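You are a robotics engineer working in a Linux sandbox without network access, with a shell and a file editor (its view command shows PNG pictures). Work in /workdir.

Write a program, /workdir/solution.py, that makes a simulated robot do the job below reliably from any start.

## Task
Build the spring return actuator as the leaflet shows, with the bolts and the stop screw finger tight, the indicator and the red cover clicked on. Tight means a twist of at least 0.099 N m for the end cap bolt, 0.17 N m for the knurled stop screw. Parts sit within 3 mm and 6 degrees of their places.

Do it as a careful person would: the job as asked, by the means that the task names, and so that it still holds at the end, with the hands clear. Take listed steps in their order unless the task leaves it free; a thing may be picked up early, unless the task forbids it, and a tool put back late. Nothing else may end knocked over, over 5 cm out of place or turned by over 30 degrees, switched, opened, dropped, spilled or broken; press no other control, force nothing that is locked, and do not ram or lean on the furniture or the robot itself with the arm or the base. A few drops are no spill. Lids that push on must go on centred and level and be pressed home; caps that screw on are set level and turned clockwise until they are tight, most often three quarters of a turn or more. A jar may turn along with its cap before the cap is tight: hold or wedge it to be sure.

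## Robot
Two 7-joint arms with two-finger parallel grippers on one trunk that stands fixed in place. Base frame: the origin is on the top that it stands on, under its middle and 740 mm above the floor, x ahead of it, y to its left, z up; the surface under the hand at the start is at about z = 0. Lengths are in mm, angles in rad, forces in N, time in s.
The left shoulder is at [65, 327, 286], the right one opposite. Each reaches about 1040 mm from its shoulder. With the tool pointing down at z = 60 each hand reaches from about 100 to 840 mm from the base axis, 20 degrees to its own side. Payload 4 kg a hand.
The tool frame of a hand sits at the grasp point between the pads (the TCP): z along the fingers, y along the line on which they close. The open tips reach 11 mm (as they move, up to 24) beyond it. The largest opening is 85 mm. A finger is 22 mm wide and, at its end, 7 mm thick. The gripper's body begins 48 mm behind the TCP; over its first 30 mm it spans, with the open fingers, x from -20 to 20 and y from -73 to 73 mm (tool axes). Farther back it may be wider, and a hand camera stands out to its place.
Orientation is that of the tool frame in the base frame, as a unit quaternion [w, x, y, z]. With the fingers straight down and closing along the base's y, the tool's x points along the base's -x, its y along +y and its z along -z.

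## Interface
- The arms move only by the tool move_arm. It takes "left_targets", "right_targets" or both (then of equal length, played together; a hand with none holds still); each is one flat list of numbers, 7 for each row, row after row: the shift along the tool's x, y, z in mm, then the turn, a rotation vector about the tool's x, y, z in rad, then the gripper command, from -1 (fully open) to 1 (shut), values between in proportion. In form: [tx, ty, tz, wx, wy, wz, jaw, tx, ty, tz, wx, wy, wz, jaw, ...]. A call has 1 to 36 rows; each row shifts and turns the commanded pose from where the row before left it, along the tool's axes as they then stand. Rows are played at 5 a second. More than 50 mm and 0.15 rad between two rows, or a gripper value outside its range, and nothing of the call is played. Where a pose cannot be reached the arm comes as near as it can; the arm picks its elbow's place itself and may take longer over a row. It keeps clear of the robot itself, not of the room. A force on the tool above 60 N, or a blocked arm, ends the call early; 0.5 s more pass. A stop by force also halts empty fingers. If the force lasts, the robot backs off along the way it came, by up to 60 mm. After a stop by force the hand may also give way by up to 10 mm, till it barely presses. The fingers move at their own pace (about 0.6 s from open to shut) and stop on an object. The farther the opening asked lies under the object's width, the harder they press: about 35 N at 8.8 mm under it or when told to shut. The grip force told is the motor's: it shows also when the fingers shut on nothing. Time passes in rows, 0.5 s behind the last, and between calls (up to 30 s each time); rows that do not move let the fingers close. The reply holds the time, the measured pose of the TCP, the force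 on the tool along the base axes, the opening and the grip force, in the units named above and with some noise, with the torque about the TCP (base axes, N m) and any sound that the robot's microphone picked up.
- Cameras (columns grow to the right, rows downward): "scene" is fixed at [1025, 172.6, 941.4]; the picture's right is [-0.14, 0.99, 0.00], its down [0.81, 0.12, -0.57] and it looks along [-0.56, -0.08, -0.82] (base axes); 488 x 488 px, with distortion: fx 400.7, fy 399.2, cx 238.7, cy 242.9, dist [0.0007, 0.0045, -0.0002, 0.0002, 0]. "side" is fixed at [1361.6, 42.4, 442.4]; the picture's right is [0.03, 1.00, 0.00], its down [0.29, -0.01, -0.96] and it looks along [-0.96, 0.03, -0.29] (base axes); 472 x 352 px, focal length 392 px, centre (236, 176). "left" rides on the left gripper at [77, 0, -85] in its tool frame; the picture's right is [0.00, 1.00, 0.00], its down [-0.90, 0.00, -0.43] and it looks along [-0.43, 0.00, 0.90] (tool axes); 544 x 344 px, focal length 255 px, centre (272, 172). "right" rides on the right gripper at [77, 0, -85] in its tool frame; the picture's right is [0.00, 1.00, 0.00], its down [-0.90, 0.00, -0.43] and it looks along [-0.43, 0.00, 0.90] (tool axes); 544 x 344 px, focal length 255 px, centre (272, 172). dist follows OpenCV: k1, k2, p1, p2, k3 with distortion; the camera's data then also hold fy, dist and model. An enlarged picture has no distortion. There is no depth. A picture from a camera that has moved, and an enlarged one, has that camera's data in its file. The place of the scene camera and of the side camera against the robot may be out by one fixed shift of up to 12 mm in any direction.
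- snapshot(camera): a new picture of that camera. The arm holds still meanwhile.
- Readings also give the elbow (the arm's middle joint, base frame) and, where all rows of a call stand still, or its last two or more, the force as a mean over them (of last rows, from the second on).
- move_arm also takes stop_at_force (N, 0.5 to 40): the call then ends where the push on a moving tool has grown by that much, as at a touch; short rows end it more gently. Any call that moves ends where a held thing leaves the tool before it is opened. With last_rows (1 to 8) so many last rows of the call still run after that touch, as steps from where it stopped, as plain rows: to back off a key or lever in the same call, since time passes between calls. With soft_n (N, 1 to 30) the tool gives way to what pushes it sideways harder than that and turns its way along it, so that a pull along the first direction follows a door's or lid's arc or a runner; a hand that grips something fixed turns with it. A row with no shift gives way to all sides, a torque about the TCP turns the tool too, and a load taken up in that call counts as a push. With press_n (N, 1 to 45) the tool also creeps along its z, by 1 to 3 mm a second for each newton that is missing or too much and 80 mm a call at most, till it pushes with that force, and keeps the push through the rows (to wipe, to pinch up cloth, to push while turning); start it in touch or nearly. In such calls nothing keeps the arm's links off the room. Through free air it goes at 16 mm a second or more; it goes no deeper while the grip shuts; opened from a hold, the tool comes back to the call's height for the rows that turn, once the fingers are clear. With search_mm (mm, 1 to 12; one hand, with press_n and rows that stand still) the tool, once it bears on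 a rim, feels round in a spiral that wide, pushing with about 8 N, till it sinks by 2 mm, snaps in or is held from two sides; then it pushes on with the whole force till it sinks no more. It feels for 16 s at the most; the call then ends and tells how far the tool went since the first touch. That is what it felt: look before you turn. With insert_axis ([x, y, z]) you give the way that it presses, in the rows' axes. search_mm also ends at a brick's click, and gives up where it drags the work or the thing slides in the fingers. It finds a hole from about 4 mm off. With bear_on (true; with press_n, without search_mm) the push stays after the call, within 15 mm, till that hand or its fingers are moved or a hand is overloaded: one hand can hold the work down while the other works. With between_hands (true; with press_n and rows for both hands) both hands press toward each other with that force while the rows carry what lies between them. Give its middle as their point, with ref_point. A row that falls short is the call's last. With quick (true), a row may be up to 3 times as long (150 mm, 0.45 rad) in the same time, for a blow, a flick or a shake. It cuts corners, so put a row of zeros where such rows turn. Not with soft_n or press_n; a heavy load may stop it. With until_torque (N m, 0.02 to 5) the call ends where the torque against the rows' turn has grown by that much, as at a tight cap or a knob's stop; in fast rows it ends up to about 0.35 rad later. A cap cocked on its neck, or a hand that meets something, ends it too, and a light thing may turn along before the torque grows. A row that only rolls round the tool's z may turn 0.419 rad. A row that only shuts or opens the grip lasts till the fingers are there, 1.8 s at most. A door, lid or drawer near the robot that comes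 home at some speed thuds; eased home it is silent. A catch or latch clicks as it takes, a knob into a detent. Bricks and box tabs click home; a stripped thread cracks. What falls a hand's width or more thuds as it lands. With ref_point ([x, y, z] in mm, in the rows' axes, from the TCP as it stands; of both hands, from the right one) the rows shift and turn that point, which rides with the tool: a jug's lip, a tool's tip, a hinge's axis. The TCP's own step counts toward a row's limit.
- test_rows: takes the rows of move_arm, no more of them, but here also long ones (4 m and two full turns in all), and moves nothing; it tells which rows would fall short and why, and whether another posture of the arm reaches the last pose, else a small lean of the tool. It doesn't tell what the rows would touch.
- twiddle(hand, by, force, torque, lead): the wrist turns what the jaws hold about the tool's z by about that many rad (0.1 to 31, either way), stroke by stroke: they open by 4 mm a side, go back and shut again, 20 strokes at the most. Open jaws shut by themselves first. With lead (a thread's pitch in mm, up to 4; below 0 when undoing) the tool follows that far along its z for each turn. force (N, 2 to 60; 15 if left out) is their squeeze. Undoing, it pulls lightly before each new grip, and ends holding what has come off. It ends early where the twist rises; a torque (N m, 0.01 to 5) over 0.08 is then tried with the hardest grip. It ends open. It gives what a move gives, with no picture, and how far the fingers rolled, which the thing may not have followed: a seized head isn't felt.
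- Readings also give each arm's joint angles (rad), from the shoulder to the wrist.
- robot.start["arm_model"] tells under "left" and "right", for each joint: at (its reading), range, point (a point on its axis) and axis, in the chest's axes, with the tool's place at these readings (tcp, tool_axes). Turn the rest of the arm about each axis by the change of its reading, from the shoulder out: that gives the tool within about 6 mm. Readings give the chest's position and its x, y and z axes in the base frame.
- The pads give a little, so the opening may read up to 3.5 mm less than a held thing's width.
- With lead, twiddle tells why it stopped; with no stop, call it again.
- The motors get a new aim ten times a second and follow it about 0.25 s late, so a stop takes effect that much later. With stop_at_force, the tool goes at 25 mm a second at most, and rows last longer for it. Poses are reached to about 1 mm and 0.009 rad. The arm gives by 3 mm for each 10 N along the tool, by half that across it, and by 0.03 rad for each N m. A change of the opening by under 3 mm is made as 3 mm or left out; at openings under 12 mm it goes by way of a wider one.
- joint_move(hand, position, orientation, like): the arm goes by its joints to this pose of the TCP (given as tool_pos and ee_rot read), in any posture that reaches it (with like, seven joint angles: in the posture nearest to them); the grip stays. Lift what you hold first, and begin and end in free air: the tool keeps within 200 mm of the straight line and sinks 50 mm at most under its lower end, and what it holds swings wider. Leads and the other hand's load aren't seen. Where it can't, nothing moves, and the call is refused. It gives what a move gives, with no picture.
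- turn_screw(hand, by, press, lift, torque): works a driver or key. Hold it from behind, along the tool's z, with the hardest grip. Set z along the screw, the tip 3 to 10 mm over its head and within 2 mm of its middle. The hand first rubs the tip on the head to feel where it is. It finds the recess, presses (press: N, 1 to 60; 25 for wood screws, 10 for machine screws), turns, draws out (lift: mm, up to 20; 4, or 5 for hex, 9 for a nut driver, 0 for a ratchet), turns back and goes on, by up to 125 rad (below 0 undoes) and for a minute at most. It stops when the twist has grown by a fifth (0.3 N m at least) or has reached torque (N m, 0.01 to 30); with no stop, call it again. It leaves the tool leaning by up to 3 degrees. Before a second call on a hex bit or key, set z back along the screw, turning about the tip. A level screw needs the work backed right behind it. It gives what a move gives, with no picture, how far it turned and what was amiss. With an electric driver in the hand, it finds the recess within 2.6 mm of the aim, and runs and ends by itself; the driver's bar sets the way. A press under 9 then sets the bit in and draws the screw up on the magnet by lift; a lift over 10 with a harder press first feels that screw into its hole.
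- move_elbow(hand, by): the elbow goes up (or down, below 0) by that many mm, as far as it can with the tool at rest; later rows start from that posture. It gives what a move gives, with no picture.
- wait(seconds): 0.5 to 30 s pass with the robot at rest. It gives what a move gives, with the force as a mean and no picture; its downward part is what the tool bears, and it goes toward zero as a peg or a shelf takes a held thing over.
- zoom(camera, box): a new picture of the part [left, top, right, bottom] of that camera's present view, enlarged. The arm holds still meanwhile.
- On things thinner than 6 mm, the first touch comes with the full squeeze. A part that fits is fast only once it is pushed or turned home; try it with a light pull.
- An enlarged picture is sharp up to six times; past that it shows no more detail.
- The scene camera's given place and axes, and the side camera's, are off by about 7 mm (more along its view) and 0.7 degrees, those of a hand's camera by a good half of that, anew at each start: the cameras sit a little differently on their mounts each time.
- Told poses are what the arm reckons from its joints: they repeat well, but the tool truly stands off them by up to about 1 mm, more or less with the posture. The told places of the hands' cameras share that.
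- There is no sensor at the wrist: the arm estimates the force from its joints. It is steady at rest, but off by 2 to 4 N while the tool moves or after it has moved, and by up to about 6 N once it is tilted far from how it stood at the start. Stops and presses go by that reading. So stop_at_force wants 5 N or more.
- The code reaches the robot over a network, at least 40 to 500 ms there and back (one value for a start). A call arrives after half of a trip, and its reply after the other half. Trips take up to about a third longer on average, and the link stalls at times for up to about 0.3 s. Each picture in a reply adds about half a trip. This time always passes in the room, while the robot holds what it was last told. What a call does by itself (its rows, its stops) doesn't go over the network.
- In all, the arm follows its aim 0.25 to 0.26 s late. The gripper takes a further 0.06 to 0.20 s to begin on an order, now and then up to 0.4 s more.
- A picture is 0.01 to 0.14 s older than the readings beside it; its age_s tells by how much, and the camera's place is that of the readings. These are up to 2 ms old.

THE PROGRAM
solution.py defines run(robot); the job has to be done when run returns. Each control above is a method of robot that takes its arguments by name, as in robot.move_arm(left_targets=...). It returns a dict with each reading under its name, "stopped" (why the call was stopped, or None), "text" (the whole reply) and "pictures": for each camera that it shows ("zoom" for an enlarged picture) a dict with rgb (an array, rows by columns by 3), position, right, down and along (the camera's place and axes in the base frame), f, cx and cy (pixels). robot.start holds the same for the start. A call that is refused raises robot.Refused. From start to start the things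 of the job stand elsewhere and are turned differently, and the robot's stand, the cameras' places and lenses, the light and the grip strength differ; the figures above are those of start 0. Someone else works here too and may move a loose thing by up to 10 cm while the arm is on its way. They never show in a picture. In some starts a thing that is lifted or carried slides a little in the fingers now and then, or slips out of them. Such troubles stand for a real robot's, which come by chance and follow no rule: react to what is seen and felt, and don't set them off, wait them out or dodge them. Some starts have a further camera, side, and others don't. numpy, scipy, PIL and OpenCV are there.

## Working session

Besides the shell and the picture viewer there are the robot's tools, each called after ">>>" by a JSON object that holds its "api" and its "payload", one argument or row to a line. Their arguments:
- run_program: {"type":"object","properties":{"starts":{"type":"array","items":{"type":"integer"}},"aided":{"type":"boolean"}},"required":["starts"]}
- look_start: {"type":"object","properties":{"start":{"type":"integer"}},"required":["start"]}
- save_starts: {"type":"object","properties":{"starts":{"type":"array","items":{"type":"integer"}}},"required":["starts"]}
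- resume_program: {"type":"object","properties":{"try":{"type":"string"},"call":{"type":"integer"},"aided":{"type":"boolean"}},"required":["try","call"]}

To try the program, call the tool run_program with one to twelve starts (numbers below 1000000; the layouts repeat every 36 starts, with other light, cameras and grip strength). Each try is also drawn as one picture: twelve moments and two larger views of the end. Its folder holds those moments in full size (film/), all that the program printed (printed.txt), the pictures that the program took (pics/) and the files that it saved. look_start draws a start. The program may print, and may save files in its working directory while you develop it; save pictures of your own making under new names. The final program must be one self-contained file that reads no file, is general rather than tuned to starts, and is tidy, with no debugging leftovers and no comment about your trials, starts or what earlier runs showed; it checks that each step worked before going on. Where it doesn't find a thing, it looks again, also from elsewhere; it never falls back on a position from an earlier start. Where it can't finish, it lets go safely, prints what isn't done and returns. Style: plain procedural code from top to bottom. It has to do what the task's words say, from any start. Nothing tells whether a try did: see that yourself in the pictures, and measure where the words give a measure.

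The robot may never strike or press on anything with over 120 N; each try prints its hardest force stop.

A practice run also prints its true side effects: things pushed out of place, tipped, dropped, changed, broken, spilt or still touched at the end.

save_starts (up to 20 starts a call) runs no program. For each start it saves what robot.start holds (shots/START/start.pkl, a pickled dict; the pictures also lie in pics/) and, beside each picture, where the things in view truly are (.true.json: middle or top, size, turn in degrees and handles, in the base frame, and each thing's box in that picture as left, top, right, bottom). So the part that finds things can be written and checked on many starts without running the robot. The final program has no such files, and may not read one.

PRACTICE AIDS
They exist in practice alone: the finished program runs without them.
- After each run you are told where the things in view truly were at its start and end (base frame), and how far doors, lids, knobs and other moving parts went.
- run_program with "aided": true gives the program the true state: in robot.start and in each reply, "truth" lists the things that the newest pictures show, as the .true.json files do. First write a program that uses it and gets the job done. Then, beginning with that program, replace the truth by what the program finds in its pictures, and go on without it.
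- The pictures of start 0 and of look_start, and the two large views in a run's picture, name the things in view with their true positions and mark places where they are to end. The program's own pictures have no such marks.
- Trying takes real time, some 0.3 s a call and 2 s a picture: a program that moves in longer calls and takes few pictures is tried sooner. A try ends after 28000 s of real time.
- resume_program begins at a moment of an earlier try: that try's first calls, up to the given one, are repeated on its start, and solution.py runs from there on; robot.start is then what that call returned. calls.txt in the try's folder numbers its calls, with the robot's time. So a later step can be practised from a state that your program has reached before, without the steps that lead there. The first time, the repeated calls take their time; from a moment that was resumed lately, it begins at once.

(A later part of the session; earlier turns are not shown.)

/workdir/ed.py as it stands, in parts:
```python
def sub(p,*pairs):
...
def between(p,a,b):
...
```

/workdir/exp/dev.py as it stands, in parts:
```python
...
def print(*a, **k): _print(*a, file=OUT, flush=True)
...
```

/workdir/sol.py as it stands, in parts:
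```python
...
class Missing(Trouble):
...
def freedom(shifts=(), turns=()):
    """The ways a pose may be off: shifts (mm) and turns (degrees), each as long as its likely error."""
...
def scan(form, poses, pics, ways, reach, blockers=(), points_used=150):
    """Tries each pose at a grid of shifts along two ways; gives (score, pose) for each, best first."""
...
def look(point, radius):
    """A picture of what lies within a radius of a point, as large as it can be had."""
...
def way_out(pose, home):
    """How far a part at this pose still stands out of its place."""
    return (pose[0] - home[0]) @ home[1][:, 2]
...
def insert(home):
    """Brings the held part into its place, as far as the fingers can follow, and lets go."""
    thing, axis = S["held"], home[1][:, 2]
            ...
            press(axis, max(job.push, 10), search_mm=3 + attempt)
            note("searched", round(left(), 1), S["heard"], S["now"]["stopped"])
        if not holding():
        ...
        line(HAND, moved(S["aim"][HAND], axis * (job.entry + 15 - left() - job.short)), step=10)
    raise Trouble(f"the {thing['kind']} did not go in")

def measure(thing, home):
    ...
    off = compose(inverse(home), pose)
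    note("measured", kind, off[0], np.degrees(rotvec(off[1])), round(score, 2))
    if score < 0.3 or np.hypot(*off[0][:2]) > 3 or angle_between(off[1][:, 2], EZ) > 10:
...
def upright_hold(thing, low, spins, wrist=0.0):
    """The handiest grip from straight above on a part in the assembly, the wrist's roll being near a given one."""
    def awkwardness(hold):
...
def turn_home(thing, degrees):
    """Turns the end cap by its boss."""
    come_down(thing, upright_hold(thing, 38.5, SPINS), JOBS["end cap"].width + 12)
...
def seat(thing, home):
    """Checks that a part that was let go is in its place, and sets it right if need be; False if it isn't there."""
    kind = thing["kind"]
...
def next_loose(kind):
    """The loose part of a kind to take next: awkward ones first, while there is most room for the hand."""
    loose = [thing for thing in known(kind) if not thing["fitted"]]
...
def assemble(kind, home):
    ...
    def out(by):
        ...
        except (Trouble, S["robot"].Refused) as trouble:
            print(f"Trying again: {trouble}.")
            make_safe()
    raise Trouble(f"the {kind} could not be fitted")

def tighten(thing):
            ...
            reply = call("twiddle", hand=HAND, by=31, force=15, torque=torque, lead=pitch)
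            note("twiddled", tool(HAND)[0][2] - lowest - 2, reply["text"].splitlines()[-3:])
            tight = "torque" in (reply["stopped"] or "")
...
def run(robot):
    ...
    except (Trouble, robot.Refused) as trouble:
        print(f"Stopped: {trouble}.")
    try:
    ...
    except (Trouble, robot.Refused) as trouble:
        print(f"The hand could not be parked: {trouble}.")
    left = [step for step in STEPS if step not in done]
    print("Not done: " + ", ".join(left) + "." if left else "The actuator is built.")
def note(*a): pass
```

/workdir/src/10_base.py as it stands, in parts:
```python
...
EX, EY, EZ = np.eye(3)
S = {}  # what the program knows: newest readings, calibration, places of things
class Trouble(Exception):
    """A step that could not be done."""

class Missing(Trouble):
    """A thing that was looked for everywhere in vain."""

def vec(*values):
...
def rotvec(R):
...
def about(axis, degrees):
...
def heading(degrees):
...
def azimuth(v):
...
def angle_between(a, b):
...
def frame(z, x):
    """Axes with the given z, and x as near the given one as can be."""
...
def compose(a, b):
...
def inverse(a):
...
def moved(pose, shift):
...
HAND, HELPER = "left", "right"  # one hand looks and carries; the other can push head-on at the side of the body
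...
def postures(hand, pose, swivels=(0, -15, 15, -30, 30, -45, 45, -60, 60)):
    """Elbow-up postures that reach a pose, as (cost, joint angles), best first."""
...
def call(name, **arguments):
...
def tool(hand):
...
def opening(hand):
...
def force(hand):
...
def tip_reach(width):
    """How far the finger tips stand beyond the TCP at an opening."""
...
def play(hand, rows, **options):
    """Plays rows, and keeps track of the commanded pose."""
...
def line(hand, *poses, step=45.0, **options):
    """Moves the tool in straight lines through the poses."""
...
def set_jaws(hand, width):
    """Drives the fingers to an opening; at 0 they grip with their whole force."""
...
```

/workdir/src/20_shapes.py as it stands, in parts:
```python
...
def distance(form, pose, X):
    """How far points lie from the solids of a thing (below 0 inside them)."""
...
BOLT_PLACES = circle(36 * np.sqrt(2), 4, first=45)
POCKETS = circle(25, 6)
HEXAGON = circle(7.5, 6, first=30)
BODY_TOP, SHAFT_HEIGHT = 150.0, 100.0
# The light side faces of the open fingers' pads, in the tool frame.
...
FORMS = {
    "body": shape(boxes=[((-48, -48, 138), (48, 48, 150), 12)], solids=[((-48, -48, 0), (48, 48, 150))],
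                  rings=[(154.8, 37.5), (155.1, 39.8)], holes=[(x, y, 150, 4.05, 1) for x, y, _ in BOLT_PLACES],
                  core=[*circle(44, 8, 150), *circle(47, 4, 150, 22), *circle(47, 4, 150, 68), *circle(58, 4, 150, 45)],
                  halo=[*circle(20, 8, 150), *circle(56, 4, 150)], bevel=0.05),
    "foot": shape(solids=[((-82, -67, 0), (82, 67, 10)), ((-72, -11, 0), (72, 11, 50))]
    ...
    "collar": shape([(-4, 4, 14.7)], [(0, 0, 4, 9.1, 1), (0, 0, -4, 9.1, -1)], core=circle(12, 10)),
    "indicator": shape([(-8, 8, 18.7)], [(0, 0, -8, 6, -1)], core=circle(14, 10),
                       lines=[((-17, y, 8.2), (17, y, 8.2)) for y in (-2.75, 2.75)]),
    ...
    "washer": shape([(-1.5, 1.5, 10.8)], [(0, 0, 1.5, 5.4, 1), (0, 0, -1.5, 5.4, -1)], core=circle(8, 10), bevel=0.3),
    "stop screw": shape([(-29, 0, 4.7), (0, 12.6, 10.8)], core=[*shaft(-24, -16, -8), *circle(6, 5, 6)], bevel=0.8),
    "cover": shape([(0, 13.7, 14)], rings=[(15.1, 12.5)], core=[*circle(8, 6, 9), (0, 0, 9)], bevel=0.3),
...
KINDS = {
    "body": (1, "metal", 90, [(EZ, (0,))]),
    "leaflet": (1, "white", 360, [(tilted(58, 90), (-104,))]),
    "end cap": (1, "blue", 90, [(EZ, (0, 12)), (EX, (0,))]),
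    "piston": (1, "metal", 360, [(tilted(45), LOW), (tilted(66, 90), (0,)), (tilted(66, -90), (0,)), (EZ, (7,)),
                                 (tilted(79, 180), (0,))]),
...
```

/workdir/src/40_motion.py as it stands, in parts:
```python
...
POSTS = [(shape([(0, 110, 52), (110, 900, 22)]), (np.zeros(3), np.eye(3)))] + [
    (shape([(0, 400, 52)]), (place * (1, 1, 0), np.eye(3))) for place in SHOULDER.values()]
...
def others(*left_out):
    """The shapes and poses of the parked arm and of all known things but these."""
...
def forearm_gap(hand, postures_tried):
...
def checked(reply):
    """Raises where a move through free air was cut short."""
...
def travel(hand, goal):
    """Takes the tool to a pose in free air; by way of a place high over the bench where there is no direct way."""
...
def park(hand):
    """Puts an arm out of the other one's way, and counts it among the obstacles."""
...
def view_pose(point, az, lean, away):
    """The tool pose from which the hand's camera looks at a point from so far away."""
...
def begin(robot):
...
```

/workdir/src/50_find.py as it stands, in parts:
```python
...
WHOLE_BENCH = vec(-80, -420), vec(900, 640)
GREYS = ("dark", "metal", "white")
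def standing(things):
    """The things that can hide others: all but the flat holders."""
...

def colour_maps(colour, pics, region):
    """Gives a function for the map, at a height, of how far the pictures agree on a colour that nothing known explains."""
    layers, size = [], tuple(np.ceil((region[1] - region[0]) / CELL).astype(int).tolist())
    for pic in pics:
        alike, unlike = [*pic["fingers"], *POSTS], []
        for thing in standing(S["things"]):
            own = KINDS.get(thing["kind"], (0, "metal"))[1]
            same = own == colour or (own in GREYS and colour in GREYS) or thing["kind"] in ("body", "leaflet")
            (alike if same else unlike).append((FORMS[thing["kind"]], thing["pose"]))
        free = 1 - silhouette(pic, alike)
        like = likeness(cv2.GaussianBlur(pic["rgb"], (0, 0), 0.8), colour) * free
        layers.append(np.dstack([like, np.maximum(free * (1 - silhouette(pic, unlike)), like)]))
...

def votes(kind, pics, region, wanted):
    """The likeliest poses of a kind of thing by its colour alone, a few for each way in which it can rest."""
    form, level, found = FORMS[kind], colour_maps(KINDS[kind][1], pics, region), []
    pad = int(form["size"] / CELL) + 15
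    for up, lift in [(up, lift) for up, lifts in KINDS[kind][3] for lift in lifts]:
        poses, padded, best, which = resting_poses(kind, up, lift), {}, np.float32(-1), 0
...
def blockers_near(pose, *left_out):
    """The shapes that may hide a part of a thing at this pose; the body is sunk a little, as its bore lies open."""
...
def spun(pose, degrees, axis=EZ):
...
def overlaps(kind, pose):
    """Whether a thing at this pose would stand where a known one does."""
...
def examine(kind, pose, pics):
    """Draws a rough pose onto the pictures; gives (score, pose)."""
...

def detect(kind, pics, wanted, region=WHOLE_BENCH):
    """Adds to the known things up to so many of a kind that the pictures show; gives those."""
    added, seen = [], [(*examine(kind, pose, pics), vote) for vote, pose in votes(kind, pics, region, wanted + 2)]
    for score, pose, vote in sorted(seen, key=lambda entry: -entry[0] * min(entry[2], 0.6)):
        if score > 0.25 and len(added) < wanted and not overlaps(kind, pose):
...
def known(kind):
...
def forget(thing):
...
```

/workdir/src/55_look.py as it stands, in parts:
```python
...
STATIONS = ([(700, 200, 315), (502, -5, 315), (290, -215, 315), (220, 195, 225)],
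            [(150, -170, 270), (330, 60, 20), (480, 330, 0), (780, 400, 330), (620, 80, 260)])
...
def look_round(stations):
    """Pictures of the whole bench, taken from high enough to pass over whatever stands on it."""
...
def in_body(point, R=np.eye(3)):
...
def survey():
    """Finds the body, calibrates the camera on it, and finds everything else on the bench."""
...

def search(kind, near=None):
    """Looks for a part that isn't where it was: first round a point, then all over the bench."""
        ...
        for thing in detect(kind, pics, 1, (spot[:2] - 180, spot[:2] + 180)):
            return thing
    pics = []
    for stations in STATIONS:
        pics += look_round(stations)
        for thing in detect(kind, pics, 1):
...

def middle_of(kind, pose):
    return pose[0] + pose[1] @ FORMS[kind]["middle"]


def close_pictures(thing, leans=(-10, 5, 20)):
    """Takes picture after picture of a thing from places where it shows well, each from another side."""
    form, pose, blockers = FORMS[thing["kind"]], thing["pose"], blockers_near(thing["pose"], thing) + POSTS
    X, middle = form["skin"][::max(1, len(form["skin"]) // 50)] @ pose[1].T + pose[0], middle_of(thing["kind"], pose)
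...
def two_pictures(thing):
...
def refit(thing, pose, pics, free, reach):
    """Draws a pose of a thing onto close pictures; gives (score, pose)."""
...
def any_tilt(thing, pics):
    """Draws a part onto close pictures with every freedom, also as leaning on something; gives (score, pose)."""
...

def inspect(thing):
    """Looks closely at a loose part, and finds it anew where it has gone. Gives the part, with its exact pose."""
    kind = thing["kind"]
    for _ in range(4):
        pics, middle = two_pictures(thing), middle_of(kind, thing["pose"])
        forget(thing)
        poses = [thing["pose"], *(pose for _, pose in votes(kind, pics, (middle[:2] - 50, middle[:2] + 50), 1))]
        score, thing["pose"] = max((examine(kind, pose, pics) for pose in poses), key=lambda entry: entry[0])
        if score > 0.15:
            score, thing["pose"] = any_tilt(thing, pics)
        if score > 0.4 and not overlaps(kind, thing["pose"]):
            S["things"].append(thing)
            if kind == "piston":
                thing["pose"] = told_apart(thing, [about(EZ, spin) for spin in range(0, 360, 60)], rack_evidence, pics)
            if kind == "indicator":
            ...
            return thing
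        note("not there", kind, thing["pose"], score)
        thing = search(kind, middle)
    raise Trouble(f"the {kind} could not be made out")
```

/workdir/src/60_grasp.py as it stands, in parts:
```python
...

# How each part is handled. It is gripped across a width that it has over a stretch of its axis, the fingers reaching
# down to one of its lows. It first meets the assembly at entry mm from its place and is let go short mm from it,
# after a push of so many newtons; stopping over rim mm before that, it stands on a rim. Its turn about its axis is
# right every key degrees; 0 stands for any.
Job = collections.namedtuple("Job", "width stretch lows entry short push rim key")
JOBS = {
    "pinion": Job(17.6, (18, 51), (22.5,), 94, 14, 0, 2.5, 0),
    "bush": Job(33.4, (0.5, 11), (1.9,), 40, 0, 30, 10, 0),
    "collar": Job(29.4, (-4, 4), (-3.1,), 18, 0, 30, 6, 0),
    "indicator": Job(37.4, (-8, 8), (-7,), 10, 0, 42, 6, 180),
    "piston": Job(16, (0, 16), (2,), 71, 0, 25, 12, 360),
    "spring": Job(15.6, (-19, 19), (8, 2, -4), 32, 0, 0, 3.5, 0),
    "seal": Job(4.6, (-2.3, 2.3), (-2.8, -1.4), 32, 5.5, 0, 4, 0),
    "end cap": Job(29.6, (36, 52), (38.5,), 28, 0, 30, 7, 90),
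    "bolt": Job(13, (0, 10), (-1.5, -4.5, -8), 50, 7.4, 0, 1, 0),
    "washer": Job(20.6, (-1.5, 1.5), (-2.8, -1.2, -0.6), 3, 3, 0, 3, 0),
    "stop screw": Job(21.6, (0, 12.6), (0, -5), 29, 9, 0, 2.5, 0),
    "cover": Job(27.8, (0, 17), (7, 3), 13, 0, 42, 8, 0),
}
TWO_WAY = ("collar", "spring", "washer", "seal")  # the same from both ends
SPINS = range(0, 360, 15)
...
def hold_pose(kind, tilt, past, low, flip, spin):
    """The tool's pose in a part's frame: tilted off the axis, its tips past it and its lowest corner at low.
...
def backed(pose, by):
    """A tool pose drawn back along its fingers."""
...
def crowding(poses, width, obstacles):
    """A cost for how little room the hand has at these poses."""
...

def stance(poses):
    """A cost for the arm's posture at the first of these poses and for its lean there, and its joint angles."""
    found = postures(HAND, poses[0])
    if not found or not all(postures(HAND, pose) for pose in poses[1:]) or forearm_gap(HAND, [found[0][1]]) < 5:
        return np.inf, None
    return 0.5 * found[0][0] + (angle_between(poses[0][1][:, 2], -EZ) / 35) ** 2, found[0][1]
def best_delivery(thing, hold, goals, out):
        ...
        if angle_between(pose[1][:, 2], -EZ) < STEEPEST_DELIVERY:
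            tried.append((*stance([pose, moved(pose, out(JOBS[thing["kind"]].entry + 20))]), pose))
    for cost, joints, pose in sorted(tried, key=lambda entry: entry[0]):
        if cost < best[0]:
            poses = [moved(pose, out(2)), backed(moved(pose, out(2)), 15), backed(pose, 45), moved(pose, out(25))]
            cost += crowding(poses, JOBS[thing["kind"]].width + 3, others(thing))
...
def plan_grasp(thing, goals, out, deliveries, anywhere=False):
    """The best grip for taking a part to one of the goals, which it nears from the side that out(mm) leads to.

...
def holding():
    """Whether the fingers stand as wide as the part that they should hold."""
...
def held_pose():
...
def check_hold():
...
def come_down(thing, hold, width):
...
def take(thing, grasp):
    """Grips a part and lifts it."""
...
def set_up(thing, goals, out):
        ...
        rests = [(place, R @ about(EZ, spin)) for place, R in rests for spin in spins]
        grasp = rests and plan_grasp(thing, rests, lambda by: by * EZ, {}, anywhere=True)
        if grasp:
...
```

```bash
cd /workdir; python3 - <<'E'
from ed import *
p='src/60_grasp.py'
sub(p,(between(p,'# How each part is handled.','TWO_WAY ='),'''# How each part is handled. It is gripped across a width that it has over a stretch of its axis, the fingers reaching
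# down to one of its lows. It first meets the assembly at entry mm from its place and is let go short mm from it.
# Stopping up to guided mm before that, it is led by chamfers and only wants a press; up to engaged mm before, it is
# safe to let go of. Its turn about its axis is right every key degrees; 0 stands for any.
Job = collections.namedtuple("Job", "width stretch lows entry short guided engaged key")
JOBS = {
    "pinion": Job(17.6, (18, 51), (22.5,), 94, 14, 0, 2.5, 0),
    "bush": Job(33.4, (0.5, 11), (1.9,), 40, 0, 13, 13, 0),
    "collar": Job(29.4, (-4, 4), (-3.1,), 18, 0, 9, 4, 0),
    "indicator": Job(37.4, (-8, 8), (-7,), 10, 0, 6, 5, 180),
    "piston": Job(16, (0, 16), (2,), 71, 0, 12, 8, 360),
    "spring": Job(15.6, (-19, 19), (8, 2, -4), 32, 0, 0, 3.5, 0),
    "seal": Job(4.6, (-2.3, 2.3), (-2.8, -1.4), 32, 5.5, 0, 4, 0),
    "end cap": Job(29.6, (36, 52), (38.5,), 28, 0, 7, 6, 90),
    "bolt": Job(13, (0, 10), (-1.5, -4.5, -8), 50, 7.4, 0, 1.5, 0),
    "washer": Job(20.6, (-1.5, 1.5), (-2.8, -1.2, -0.6), 3, 3, 0, 3, 0),
    "stop screw": Job(21.6, (0, 12.6), (0, -5), 29, 9, 0, 2.5, 0),
    "cover": Job(28, (0, 13.7), (4, 1.5), 11, 0, 0, 5, 0),
}
'''),
('''def stance(poses):
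    """A cost for the arm's posture at the first of these poses and for its lean there, and its joint angles."""
    found = postures(HAND, poses[0])
    if not found or not all(postures(HAND, pose) for pose in poses[1:]) or forearm_gap(HAND, [found[0][1]]) < 5:
''','''def stance(poses, hand=HAND):
    """A cost for the arm's posture at the first of these poses and for its lean there, and its joint angles."""
    found = postures(hand, poses[0])
    if not found or not all(postures(hand, pose) for pose in poses[1:]) or forearm_gap(hand, [found[0][1]]) < 5:
'''))
sub('src/10_base.py',('''class Missing(Trouble):
    """A thing that was looked for everywhere in vain."""''','''class DeadEnd(Trouble):
    """A trouble that another try would not mend."""'''))
p='src/50_find.py'
sub(p,('''def colour_maps(colour, pics, region):
    """Gives a function for the map, at a height, of how far the pictures agree on a colour that nothing known explains."""
''','''def middle_of(kind, pose):
    return pose[0] + pose[1] @ FORMS[kind]["middle"]


def colour_maps(colour, pics, region, floor):
    """Gives a function for the map, at a height, of how far the pictures agree on a colour nothing known explains."""
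'''),
('''        for thing in standing(S["things"]):
            own = KINDS.get(thing["kind"], (0, "metal"))[1]
            same = own == colour or (own in GREYS and colour in GREYS) or thing["kind"] in ("body", "leaflet")
            (alike if same else unlike).append((FORMS[thing["kind"]], thing["pose"]))
''','''        for thing in standing(S["things"]):
            own = KINDS.get(thing["kind"], (0, "metal"))[1]
            same = own == colour or (own in GREYS and colour in GREYS) or thing["kind"] in ("body", "leaflet")
            if middle_of(thing["kind"], thing["pose"])[2] > floor - 1:
                (alike if same else unlike).append((FORMS[thing["kind"]], thing["pose"]))
'''),
('''def votes(kind, pics, region, wanted):
    """The likeliest poses of a kind of thing by its colour alone, a few for each way in which it can rest."""
    form, level, found = FORMS[kind], colour_maps(KINDS[kind][1], pics, region), []
''','''def votes(kind, pics, region, wanted, floor=0):
    """The likeliest poses of a kind of thing by its colour alone, a few for each way in which it can rest.

    With a floor it is looked for at that height, on top of the assembly.
    """
    form, level, found = FORMS[kind], colour_maps(KINDS[kind][1], pics, region, floor), []
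'''),
('''for up, lifts in KINDS[kind][3] for lift in lifts]:''','''for up, lifts in KINDS[kind][3] for lift in ((floor,) if floor else lifts)]:'''),
('''def detect(kind, pics, wanted, region=WHOLE_BENCH):''','''def detect(kind, pics, wanted, region=WHOLE_BENCH, floor=0):'''),
('''    added, seen = [], [(*examine(kind, pose, pics), vote) for vote, pose in votes(kind, pics, region, wanted + 2)]
''','''    seen = [(*examine(kind, pose, pics), vote) for vote, pose in votes(kind, pics, region, wanted + 2, floor)]
    added = []
'''))
p='src/55_look.py'
sub(p,(between(p,'def search(kind','def close_pictures'),'''def top_height():
    """How high the flat top of the assembly is by now."""
    return CAP_TOP if any(cap["fitted"] for cap in known("end cap")) else BODY_TOP


def places_to_look(near):
    """Pictures, region and floor for each stage of a search: round a point, on the assembly, all over the bench."""
    if near is not None:
        spot = vec(*near[:2], S["bench"])
        views = [view_pose(spot, az, lean, 380) for lean in (-15, 0) for az in (315, 50, 230, 0, 270, 100)]
        yield sum(itertools.islice(filter(None, map(overview, views)), 3), []), (spot[:2] - 180, spot[:2] + 180), 0
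    top = in_body((0, 0, top_height()))[0]
    views = filter(visit, (view_pose(top, az, 0, 230) for az in (315, 45, 225, 0, 270)))
    yield [look(top, 75) for _ in itertools.islice(views, 3)], (top[:2] - 70, top[:2] + 70), top_height()
    pics = []
    for stations in STATIONS:
        pics += look_round(stations)
        yield pics, WHOLE_BENCH, 0


def search(kind, near=None):
    """Looks for a part that isn't where it was, and gives it."""
    for pics, region, floor in places_to_look(near):
        for thing in detect(kind, pics, 1, region, floor):
            return thing
    raise DeadEnd(f"no {kind} was found")


'''),
(between(p,'def inspect(thing)','            S["things"].append(thing)\n            if kind == "piston"'),'''def inspect(thing):
    """Looks closely at a loose part for its exact pose, and finds it anew where it has gone."""
    kind = thing["kind"]
    for _ in range(4):
        pics, middle = two_pictures(thing), middle_of(kind, thing["pose"])
        forget(thing)
        floor = top_height() * (middle[2] > BODY_TOP - 30)
        likely = votes(kind, pics, (middle[:2] - 50, middle[:2] + 50), 1, floor)
        poses = [thing["pose"], *(pose for _, pose in likely)]
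        score, thing["pose"] = max((examine(kind, pose, pics) for pose in poses), key=lambda entry: entry[0])
        if score > 0.15:
            score, thing["pose"] = any_tilt(thing, pics)
        if score > 0.4 and (floor or not overlaps(kind, thing["pose"])):
'''),
('''            return thing
        note("not there", kind, thing["pose"], score)
        thing = search(kind, middle)
''','''            return
        note("not there", kind, thing["pose"], score)
        found = search(kind, middle)
        thing["pose"] = found["pose"]
        S["things"] = [thing if other is found else other for other in S["things"]]
'''))
sub('src/20_shapes.py',('BODY_TOP, SHAFT_HEIGHT = 150.0, 100.0','BODY_TOP, CAP_TOP, SHAFT_HEIGHT = 150.0, 190.0, 100.0'))
E
cat > src/70_steps.py <<'E'


# ---------------------------------------------------------------- the assembly

SIDEWAYS, UPRIGHT = frame(-EY, EX), np.eye(3)
HOMES = {"pinion": ((0, -15, SHAFT_HEIGHT), SIDEWAYS), "bush": ((0, -47.5, SHAFT_HEIGHT), SIDEWAYS),
         "collar": ((0, -62.3, SHAFT_HEIGHT), SIDEWAYS), "indicator": ((0, -74, SHAFT_HEIGHT), SIDEWAYS),
         "piston": ((0, 0, 150), UPRIGHT), "seal": ((0, 0, 152.3), UPRIGHT), "end cap": ((0, 0, 154), UPRIGHT),
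         "washer": ((0, 0, 205.7), UPRIGHT), "stop screw": ((0, 0, 207.2), UPRIGHT),
         "cover": ((0, 0, 209.2), UPRIGHT)}
SPRING_HEIGHT = 163.0
THREADS = {"bolt": (1.25, 0.18), "stop screw": (1.5, 0.3)}  # pitch (mm), and the twist they are taken to (N m)
CLICKING = ("indicator", "cover")
GENTLE, FIRM = 18, 48  # N; a hand that points down can push sideways only gently
# Parts that the finger tips push home: on the end at this z, with this opening, and how hard at first.
PUSHED = {"pinion": (61, 0, GENTLE), "bush": (11, 23, FIRM), "collar": (4, 18, GENTLE), "indicator": (8, 0, FIRM),
          "piston": (16, 0, 35), "seal": (2.3, 78, 30), "end cap": (52, 18, 40), "cover": (15, 0, FIRM)}
# The other parts drop into their holes, and may then stand out of their places by so many mm.
DROPPED = {"spring": 3.0, "bolt": 7.9, "washer": 2.5, "stop screw": 11.0}


def along(home, by):
    return moved(home, by * home[1][:, 2])


def way_out(pose, home):
    """How far a part at this pose still stands out of its place."""
    return (pose[0] - home[0]) @ home[1][:, 2]


def clicked():
    """Whether the part in work has been heard to snap on, and not to come off again."""
    return S["heard"].rfind("snap") > S["heard"].rfind("pop")


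def press(hand, goal, axis, newtons, idle):
    """Pushes against an axis towards a pose, step by step, up to a force over the idle reading; then eases off."""
    def give():
        return (tool(hand)[0] - S["aim"][hand][0]) @ axis

    for _ in range(14):
        lacking = newtons - (force(hand) - idle) @ axis
        if lacking < 2 or give() > newtons / 1.3 or (tool(hand)[0] - goal[0]) @ axis < -5:
            break
        if line(hand, moved(S["aim"][hand], -axis * min(0.5 + lacking / 2.5, 7)), step=3)["stopped"]:
            break
    note("press", hand, round((force(hand) - idle) @ axis), round(give(), 1), round((tool(hand)[0] - goal[0]) @ axis, 1), S["heard"])
    line(hand, moved(S["aim"][hand], axis * max(give() - 1, 0)), step=8)


def insert(home):
    """Brings the held part into its place, as far as the fingers can follow, and lets go."""
    thing, axis = S["held"], home[1][:, 2]
    job = JOBS[thing["kind"]]

    def carrying(out):
        return compose(along(home, out), inverse(thing["in_hand"]))

    def left():
        return way_out(held_pose(), home) - job.short

    for attempt in range(3):
        travel(HAND, carrying(job.entry + 20))
        check_hold()
        idle = force(HAND)
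        checked(line(HAND, carrying(job.entry + 7)))
        line(HAND, carrying(job.short - (0 if thing["kind"] in ("pinion", "seal") else 3)), step=4, stop_at_force=9)
        note("guarded", thing["kind"], round(left(), 1), S["now"]["stopped"])
        if holding() and 0.5 < left() < job.guided:
            press(HAND, carrying(0), axis, GENTLE, idle)
        if holding() and left() > job.engaged:
            play(HAND, [[0] * 6] * 8, press_n=12, search_mm=3 + attempt,
                 insert_axis=(S["aim"][HAND][1].T @ -axis).tolist())
            note("searched", round(left(), 1), S["heard"], S["now"]["stopped"])
        if not holding() or left() < job.engaged:
            return let_go()
        line(HAND, moved(S["aim"][HAND], axis * (job.entry + 15 - left() - job.short)), step=10)
    raise Trouble(f"the {thing['kind']} did not go in")


def measure(thing, home):
    """Looks at a part in the assembly; gives its pose in the frame of its place, or None if it is out of line."""
    kind, (*across, axis) = thing["kind"], home[1].T
    expected, more = way_out(thing["pose"], home), close_pictures(thing)
    spins = range(0, 60, 10) if kind == "bolt" else range(-12, 13, 3) if JOBS[kind].key else (0,)
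    poses = [along(spun(home, spin, axis), out) for out in np.arange(-2, JOBS[kind].entry + 4, 1.5) for spin in spins
             if abs(out - expected) < 14]
    free = freedom([2 * axis, *across], [*across, 3 * axis][:2 + bool(KINDS[kind][2])])
    pics = []
    for _ in range(2):
        pics += itertools.islice(more, 2)
        rough = scan(FORMS[kind], poses or [home], pics, across, 2.4, blockers_near(home, thing))
        starts = [home, along(home, JOBS[kind].short), *(pose for _, pose in rough[:5])]
        score, pose = max((refit(thing, start, pics, free, 1.5) for start in starts),
                          key=lambda entry: entry[0] - 0.03 * np.linalg.norm(np.cross(entry[1][0] - home[0], axis)))
        off = compose(inverse(home), pose)
        note("measured", kind, off[0], np.degrees(rotvec(off[1])), round(score, 2))
        if score > 0.3 and np.hypot(*off[0][:2]) < 3 and angle_between(off[1][:, 2], EZ) < 10:
            thing["pose"], thing["score"] = pose, score
            return off
    return None


def pushing_pose(hand, thing, home):
    """The best pose in which a hand's finger tips touch the end of a part that is in its place; or None."""
    (end, width, _), axis, best = PUSHED[thing["kind"]], home[1][:, 2], (np.inf, None)
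    for tilt, flip, spin in itertools.product((0, 15, 25, 70), (0, 180), SPINS):
        R = home[1] @ about(EZ, spin) @ about(EY, tilt) @ frame(-EZ, heading(flip))
        edge = 11 * np.sign(R[:, 0] @ axis) * R[:, 0] * (tilt > 0)
        pose = along(home, end)[0] + edge - R[:, 2] * tip_reach(width), R
        if angle_between(R[:, 2], -EZ) < (25 if hand == HAND else 91):
            cost = (tilt / 14) ** 2 + stance([pose, moved(pose, 45 * axis)], hand)[0]
            if cost < best[0]:
                cost += crowding([moved(pose, 3 * axis), moved(pose, 45 * axis)], width, others(thing))
                best = min(best, (cost, pose), key=lambda entry: entry[0])
    return best[1]


def push_with(hand, thing, home, newtons):
    """Pushes on the end of a part with the finger tips; gives how far out it then felt, or None if out of reach."""
    axis, pose = home[1][:, 2], pushing_pose(hand, thing, home)
    if pose is None:
        return None
    clear = moved(pose, (way_out(thing["pose"], home) + 30) * axis)
    set_jaws(hand, PUSHED[thing["kind"]][1])
    travel(hand, clear)
    idle = force(hand)
    line(hand, moved(pose, -3 * axis), step=4, stop_at_force=10)
    press(hand, pose, axis, newtons, idle)
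    felt = (tool(hand)[0] - pose[0]) @ axis
    thing["pose"] = along(thing["pose"], max(felt, 0) - way_out(thing["pose"], home))
    note("pushed", thing["kind"], round(felt, 1), pose)
    if line(hand, clear, step=10)["stopped"]:
        checked(line(hand, clear, step=10))
    return felt


def push_home(thing, home, newtons):
    """Pushes a part home: firmly from the side with the helping hand, else with the one that brought it."""
    if abs(home[1][2, 2]) < 0.5 and newtons > GENTLE:
        park(HAND)
        felt = push_with(HELPER, thing, home, newtons)
        park(HELPER)
        if felt is not None:
            return felt
    felt = push_with(HAND, thing, home, newtons)
    if felt is None:
        raise DeadEnd(f"the {thing['kind']} can't be reached to push it home")
    return felt


def upright_hold(thing, low, spins, wrist=0.0):
    """The handiest grip from straight above on a part in the assembly, the wrist's roll being near a given one."""
    def awkwardness(hold):
        pose = compose(thing["pose"], hold)
        return (min((cost + abs(joints[6] - wrist) for cost, joints in postures(HAND, pose)), default=np.inf)
                + crowding([pose], JOBS[thing["kind"]].width + 12, others(thing)))

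    thing["pose"] = thing["pose"][0], frame(EZ, thing["pose"][1][:, 0])
    return min((hold_pose(thing["kind"], 0, 0, low, 0, spin) for spin in spins), key=awkwardness)


def turn_home(thing, degrees):
    """Turns the end cap by its boss."""
    come_down(thing, upright_hold(thing, 38.5, SPINS), JOBS["end cap"].width + 12)
    set_jaws(HAND, 0)
    line(HAND, spun(S["aim"][HAND], degrees), spun(S["aim"][HAND], degrees))
    thing["pose"] = spun(thing["pose"], degrees)
    set_jaws(HAND, JOBS["end cap"].width + 12)
    line(HAND, backed(S["aim"][HAND], 45), step=15)


def seat(thing, home):
    """Checks that a part that was let go is in its place, and sets it right if need be; False if it isn't there."""
    kind, felt = thing["kind"], None
    for _ in range(7):
        off = measure(thing, home)
        if off is None or kind in DROPPED:
            return off is not None and off[0][2] < DROPPED[kind]
        askew = azimuth(off[1][:, 0]) * (kind == "end cap")
        if abs(askew) > 0.8:
            turn_home(thing, -askew)
        elif felt is None:
            felt = push_home(thing, home, PUSHED[kind][2])
        elif clicked() if kind in CLICKING else felt + off[0][2] < 3.2:
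            return True
        else:
            felt = push_home(thing, home, FIRM)
    raise DeadEnd(f"the {kind} does not go home")


def next_loose(kind):
    """The loose part of a kind to take next: awkward ones first, while there is most room for the hand."""
    loose = [thing for thing in known(kind) if not thing["fitted"]]
    if not loose:
        return search(kind)
    return min(loose, key=lambda thing: abs(thing["pose"][1][2, 2]) * 1000
               + min(distance(*post, thing["pose"][0]) for post in POSTS))


def make_safe():
    """After a step has gone wrong: draws the hands back and puts down what is still held."""
    thing = S["held"]
    if S["parked"] == HAND:
        line(HELPER, backed(S["aim"][HELPER], 30), step=15)
        park(HELPER)
    if holding():
        set_jaws(HAND, 0)
    if holding():
        put_down(thing["pose"])
    elif thing:
        thing["pose"], S["held"] = (held_pose()[0] * (1, 1, 0) + (S["bench"] + 15) * EZ, held_pose()[1]), None
    line(HAND, backed(S["aim"][HAND], 30), step=15)


def recover(trouble):
    """Gets ready for another try after a trouble, unless that is of no use."""
    if isinstance(trouble, DeadEnd):
        raise trouble
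    print(f"Trying again: {trouble}.")
    try:
        make_safe()
    except (Trouble, S["robot"].Refused):
        make_safe()


def fetch(thing, home):
    """Takes a loose part and puts it into a place; gives the place as it is turned to take the part, or None."""
    job = JOBS[thing["kind"]]
    goals = [along(spun(home, spin, home[1][:, 2]), job.short) for spin in range(0, 360, job.key or 15)]
    inspect(thing)
    grasp = plan_grasp(thing, goals, home[1][:, 2], {})
    note("grasp", thing["kind"], grasp and (grasp["way"], round(grasp["cost"], 1), grasp["opening"]))
    if grasp is None:
        set_up(thing, goals, home[1][:, 2])
        return None
    take(thing, grasp)
    S["heard"], place = "", along(grasp["goal"], -job.short)
    insert(place)
    return place


def assemble(kind, home):
    """Fits a part of a kind at a place; gives the part."""
    thing, place = next_loose(kind), None
    for _ in range(10):
        try:
            place = place or fetch(thing, home)
            if place and seat(thing, place):
                thing["fitted"], thing["home"], S["bumped"] = True, place, []
                return thing
            place = None
        except (Trouble, S["robot"].Refused) as trouble:
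            recover(trouble)
    raise DeadEnd(f"the {kind} could not be fitted")


def screw_down(thing):
    """Turns a bolt or screw that stands in its hole with the fingers; tells whether the twist rose as asked."""
    kind, home = thing["kind"], thing["home"]
    pitch, torque = THREADS[kind]
    hold = upright_hold(thing, 4.5, range(30, 390, 60), -1.25)
    come_down(thing, hold, JOBS[kind].width + 12)
    set_jaws(HAND, 0)
    line(HAND, moved(S["aim"][HAND], -3 * EZ), step=3, stop_at_force=6)
    for _ in range(6):
        stopped = call("twiddle", hand=HAND, by=31, force=15, torque=torque, lead=pitch)["stopped"] or ""
        above = tool(HAND)[0][2] - compose(home, hold)[0][2]
        note("twiddled", round(above, 1), S["now"].get("fingers rolled"), stopped)
        if stopped or above < -4:
            break
    S["aim"][HAND], S["jaw"][HAND] = tool(HAND), 1 - 2 * opening(HAND) / 85
    thing["pose"] = along(home, max(0, above))
    line(HAND, backed(S["aim"][HAND], 45), step=15)
    return "torque" in stopped


def tighten(thing):
    """Screws a bolt or screw down until it is both tight and seen to be in its place."""
    for _ in range(4):
        try:
            tight = screw_down(thing)
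            off = measure(thing, thing["home"])
            if tight and off is not None and off[0][2] < 1.5:
                return
        except (Trouble, S["robot"].Refused) as trouble:
            recover(trouble)
            measure(thing, thing["home"])
    raise DeadEnd(f"the {thing['kind']} did not come tight")


def fit_springs():
    pockets = in_body((0, 0, SPRING_HEIGHT))[0], frame(EZ, known("piston")[0]["pose"][1][:, 0])
    for k in (0, 2, 4, 1, 3, 5):
        assemble("spring", compose(pockets, (POCKETS[k], UPRIGHT)))


def fit_bolts():
    holes = in_body((0, 0, CAP_TOP))[0], frame(EZ, known("end cap")[0]["pose"][1][:, 0])
    bolts = [assemble("bolt", compose(holes, (BOLT_PLACES[k], UPRIGHT))) for k in (0, 2, 1, 3)]
    for bolt in bolts:
        tighten(bolt)


STEPS = ("pinion", "bush", "collar", "indicator", "piston", "springs", "seal", "end cap", "bolts", "washer",
         "stop screw", "cover")


def do_step(step):
    if step == "springs":
        fit_springs()
    elif step == "bolts":
        fit_bolts()
    elif step == "stop screw":
        tighten(assemble(step, in_body(*HOMES[step])))
    else:
        assemble(step, in_body(*HOMES[step]))


def run(robot):
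    begin(robot)
    to_do = list(STEPS)
    try:
        survey()
        while to_do:
            do_step(to_do[0])
            del to_do[0]
    except (Trouble, robot.Refused) as trouble:
        print(f"Stopped: {trouble}.")
    try:
        if to_do:
            make_safe()
        park(HAND)
    except (Trouble, robot.Refused) as trouble:
        print(f"The hand could not be parked: {trouble}.")
    print("Not done: " + ", ".join(to_do) + "." if to_do else "The actuator is built.")
E
python3 - <<'E'
from ed import *
p='src/60_grasp.py'
sub(p,('moved(pose, out(JOBS[thing["kind"]].entry + 20))','moved(pose, out * (JOBS[thing["kind"]].entry + 20))'),
('''            poses = [moved(pose, out(2)), backed(moved(pose, out(2)), 15), backed(pose, 45), moved(pose, out(25))]''','''            poses = [moved(pose, 2 * out), backed(moved(pose, 2 * out), 15), backed(pose, 45), moved(pose, 25 * out)]'''),
('which it nears from the side that out(mm) leads to.','which it nears from the side that out points to.'),
('lambda by: by * EZ, {}','EZ, {}'))
E
grep -n "out(" src/*.py tp.py; cat tp.py; grep -n "Missing" src/*.py
```

```text
src/10_base.py:41:def about(axis, degrees):
src/10_base.py:46:    return about(EZ, degrees) @ EX
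src/10_base.py:82:    return frame(-EZ, heading(az)) @ about(EY, -lean)
src/10_base.py:102:    return reached[1], reached[2], (reached[3], R @ about(EZ, 180))
src/10_base.py:116:        upper = span / d * along + about(span / d, swivel) @ up * out
src/10_base.py:128:        W = (R @ turn(EZ * third) @ turn(EY * fourth)).T @ pose[1] @ about(EZ, 180)
src/20_shapes.py:182:    return about(EZ, spin) @ about(EY, tilt) @ EZ
src/50_find.py:52:    return [(z * EZ, about(EZ, yaw) @ R) for yaw in range(0, max(span, 1), step)]
src/50_find.py:120:    return pose[0], about(axis, degrees) @ pose[1]
src/55_look.py:236:                thing["pose"] = told_apart(thing, [about(EZ, spin) for spin in range(0, 360, 60)], rack_evidence, pics)
src/55_look.py:238:                turns = [about(EY, flip) @ about(EZ, spin) for flip in (0, 180) for spin in range(0, 180, 10)]
src/60_grasp.py:26:SPUN = {spin: about(EZ, spin) for spin in SPINS}
src/60_grasp.py:35:    R = about(EY, tilt) @ frame(-EZ, heading(flip))
src/60_grasp.py:38:        R = about(EX, -tilt) @ frame(-EZ, heading(flip))
src/60_grasp.py:40:    return compose((np.zeros(3), about(EZ, spin)), (tip - R[:, 2] * tip_reach(JOBS[kind].width), R))
src/60_grasp.py:120:    ends = [R, R @ about(EX, 180)] if kind in TWO_WAY else [R]
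src/60_grasp.py:286:        rests = [(spot * (1, 1, 0) + place, about(EZ, yaw) @ R) for yaw in range(0, 360, 30)]
src/60_grasp.py:290:        rests = [(place, R @ about(EZ, spin)) for place, R in rests for spin in spins]
src/70_steps.py:26:def way_out(pose, home):
src/70_steps.py:60:        return way_out(held_pose(), home) - job.short
src/70_steps.py:84:    expected, more = way_out(thing["pose"], home), close_pictures(thing)
src/70_steps.py:108:        R = home[1] @ about(EZ, spin) @ about(EY, tilt) @ frame(-EZ, heading(flip))
src/70_steps.py:124:    clear = moved(pose, (way_out(thing["pose"], home) + 30) * axis)
src/70_steps.py:131:    thing["pose"] = along(thing["pose"], max(felt, 0) - way_out(thing["pose"], home))
tp.py:6:    o,T=truth(s); S.clear(); B=(vec(*o,0),about(EZ,45)); S.update(body=dict(kind='body',pose=B),bench=0.0,held=None); S['parked arm']=[(shape([(-60,480,70)]),(SHOULDER['right'],frame(vec(70,-126,395),EX)))]
tp.py:17:        if 'spring' in t['name']: add('spring',c,about(EZ,yaw)@about(EY,t['tilt']))
tp.py:18:        if 'end cap' in t['name'] and 'actuator' in t['name']: add('end cap',c*(1,1,0),about(EZ,yaw))
tp.py:21:            R=about(EZ,yaw)@frame(up,EX+0.01*EY if up[2]>.99 else EZ).T; p=c+R[:,2]*25
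"offline planner test on synthetic worlds from the truth"
from ana import *
from truth import truth
import sys,time
def world(s):
    o,T=truth(s); S.clear(); B=(vec(*o,0),about(EZ,45)); S.update(body=dict(kind='body',pose=B),bench=0.0,held=None); S['parked arm']=[(shape([(-60,480,70)]),(SHOULDER['right'],frame(vec(70,-126,395),EX)))]
    S['things']=[S['body'],dict(kind='foot',pose=B)]
    def add(k,p,R=np.eye(3)): S['things'].append(dict(kind=k,pose=in_body(p,R),fitted=False))
    for k,p in (('tray',(242,-135,0)),('rack',(243,55,0)),('spring plate',(-300,-110,0)),('seal plate',(-300,20,0)),('piston holder',(-168,-119,0)),('washer stand',(200,-17,0))): add(k,p)
    add('leaflet',(190,270,130),frame(vec(0,-.85,.53),EX))
    for k,p in (('pinion',(160,-135,19)),('bush',(218,-129,22.7)),('collar',(270,-135,20.7)),('indicator',(324,-135,24.7))): add(k,p,SIDEWAYS)
    add('seal',(-300,20,17.3)); add('washer',(200,-17,15.5))
    for k in range(4): add('bolt',(148+46*k,55,54))
    add('cover',(190,-240,0)); add('stop screw',(380,-60,10.8),frame(heading(37*s),EZ))
    for t in T:
        c=vec(*t['B'],t['centre'][2]); yaw=t['yaw']-45
        if 'spring' in t['name']: add('spring',c,about(EZ,yaw)@about(EY,t['tilt']))
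        if 'end cap' in t['name'] and 'actuator' in t['name']: add('end cap',c*(1,1,0),about(EZ,yaw))
        if 'piston' in t['name']:
            up=tilted(45) if t['tilt']==45 else tilted(66,90) if t['tilt']==66 else tilted(t['tilt'])
            R=about(EZ,yaw)@frame(up,EX+0.01*EY if up[2]>.99 else EZ).T; p=c+R[:,2]*25
            if t['tilt']>40: p[2]=(10 if s==10 else 0)-(FORMS['piston']['corners']@up).min()
            add('piston',p,R)
def homes():
    for k in ("pinion", "bush", "collar", "indicator", "piston"): yield k,in_body(*HOMES[k])
    for k in (0,2,4,1,3,5): yield 'spring',in_body(POCKETS[k]+163*EZ)
    for k in ('seal','end cap'): yield k,in_body(*HOMES[k])
    for k in (0,2,1,3): yield 'bolt',in_body(BOLT_PLACES[k]+190*EZ)
    for k in ('washer','stop screw','cover'): yield k,in_body(*HOMES[k])
if __name__=='__main__':
  for s in map(int,sys.argv[2:]):
    world(s); print('START',s)
    for kind,home in homes():
        th=next_loose(kind); t=time.time()
        if sys.argv[1]=='all' or kind in sys.argv[1]:
            goals=[along(spun(home,sp,home[1][:,2]),JOBS[kind].short) for sp in range(0,360,JOBS[kind].key or 15)]
            g=plan_grasp(th,goals,lambda by:by*home[1][:,2],{})
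            if g:
                P=compose(g['pose'],g['hold']); Q=compose(g['goal'],g['hold'])
                print(f"  {kind:10} at {th['pose'][0].round()} {g['way']} cost {g['cost']:.1f} open+{g['opening']-JOBS[kind].width:.0f} pick az{azimuth(P[1][:,0])%360:.0f} T{angle_between(P[1][:,2],-EZ):.0f} place az{azimuth(Q[1][:,0])%360:.0f} T{angle_between(Q[1][:,2],-EZ):.0f} {time.time()-t:.1f}s")
            else: print(f"  {kind:10} at {th['pose'][0].round()} NONE {time.time()-t:.1f}s")
        th['pose'],th['fitted']=home,True
```

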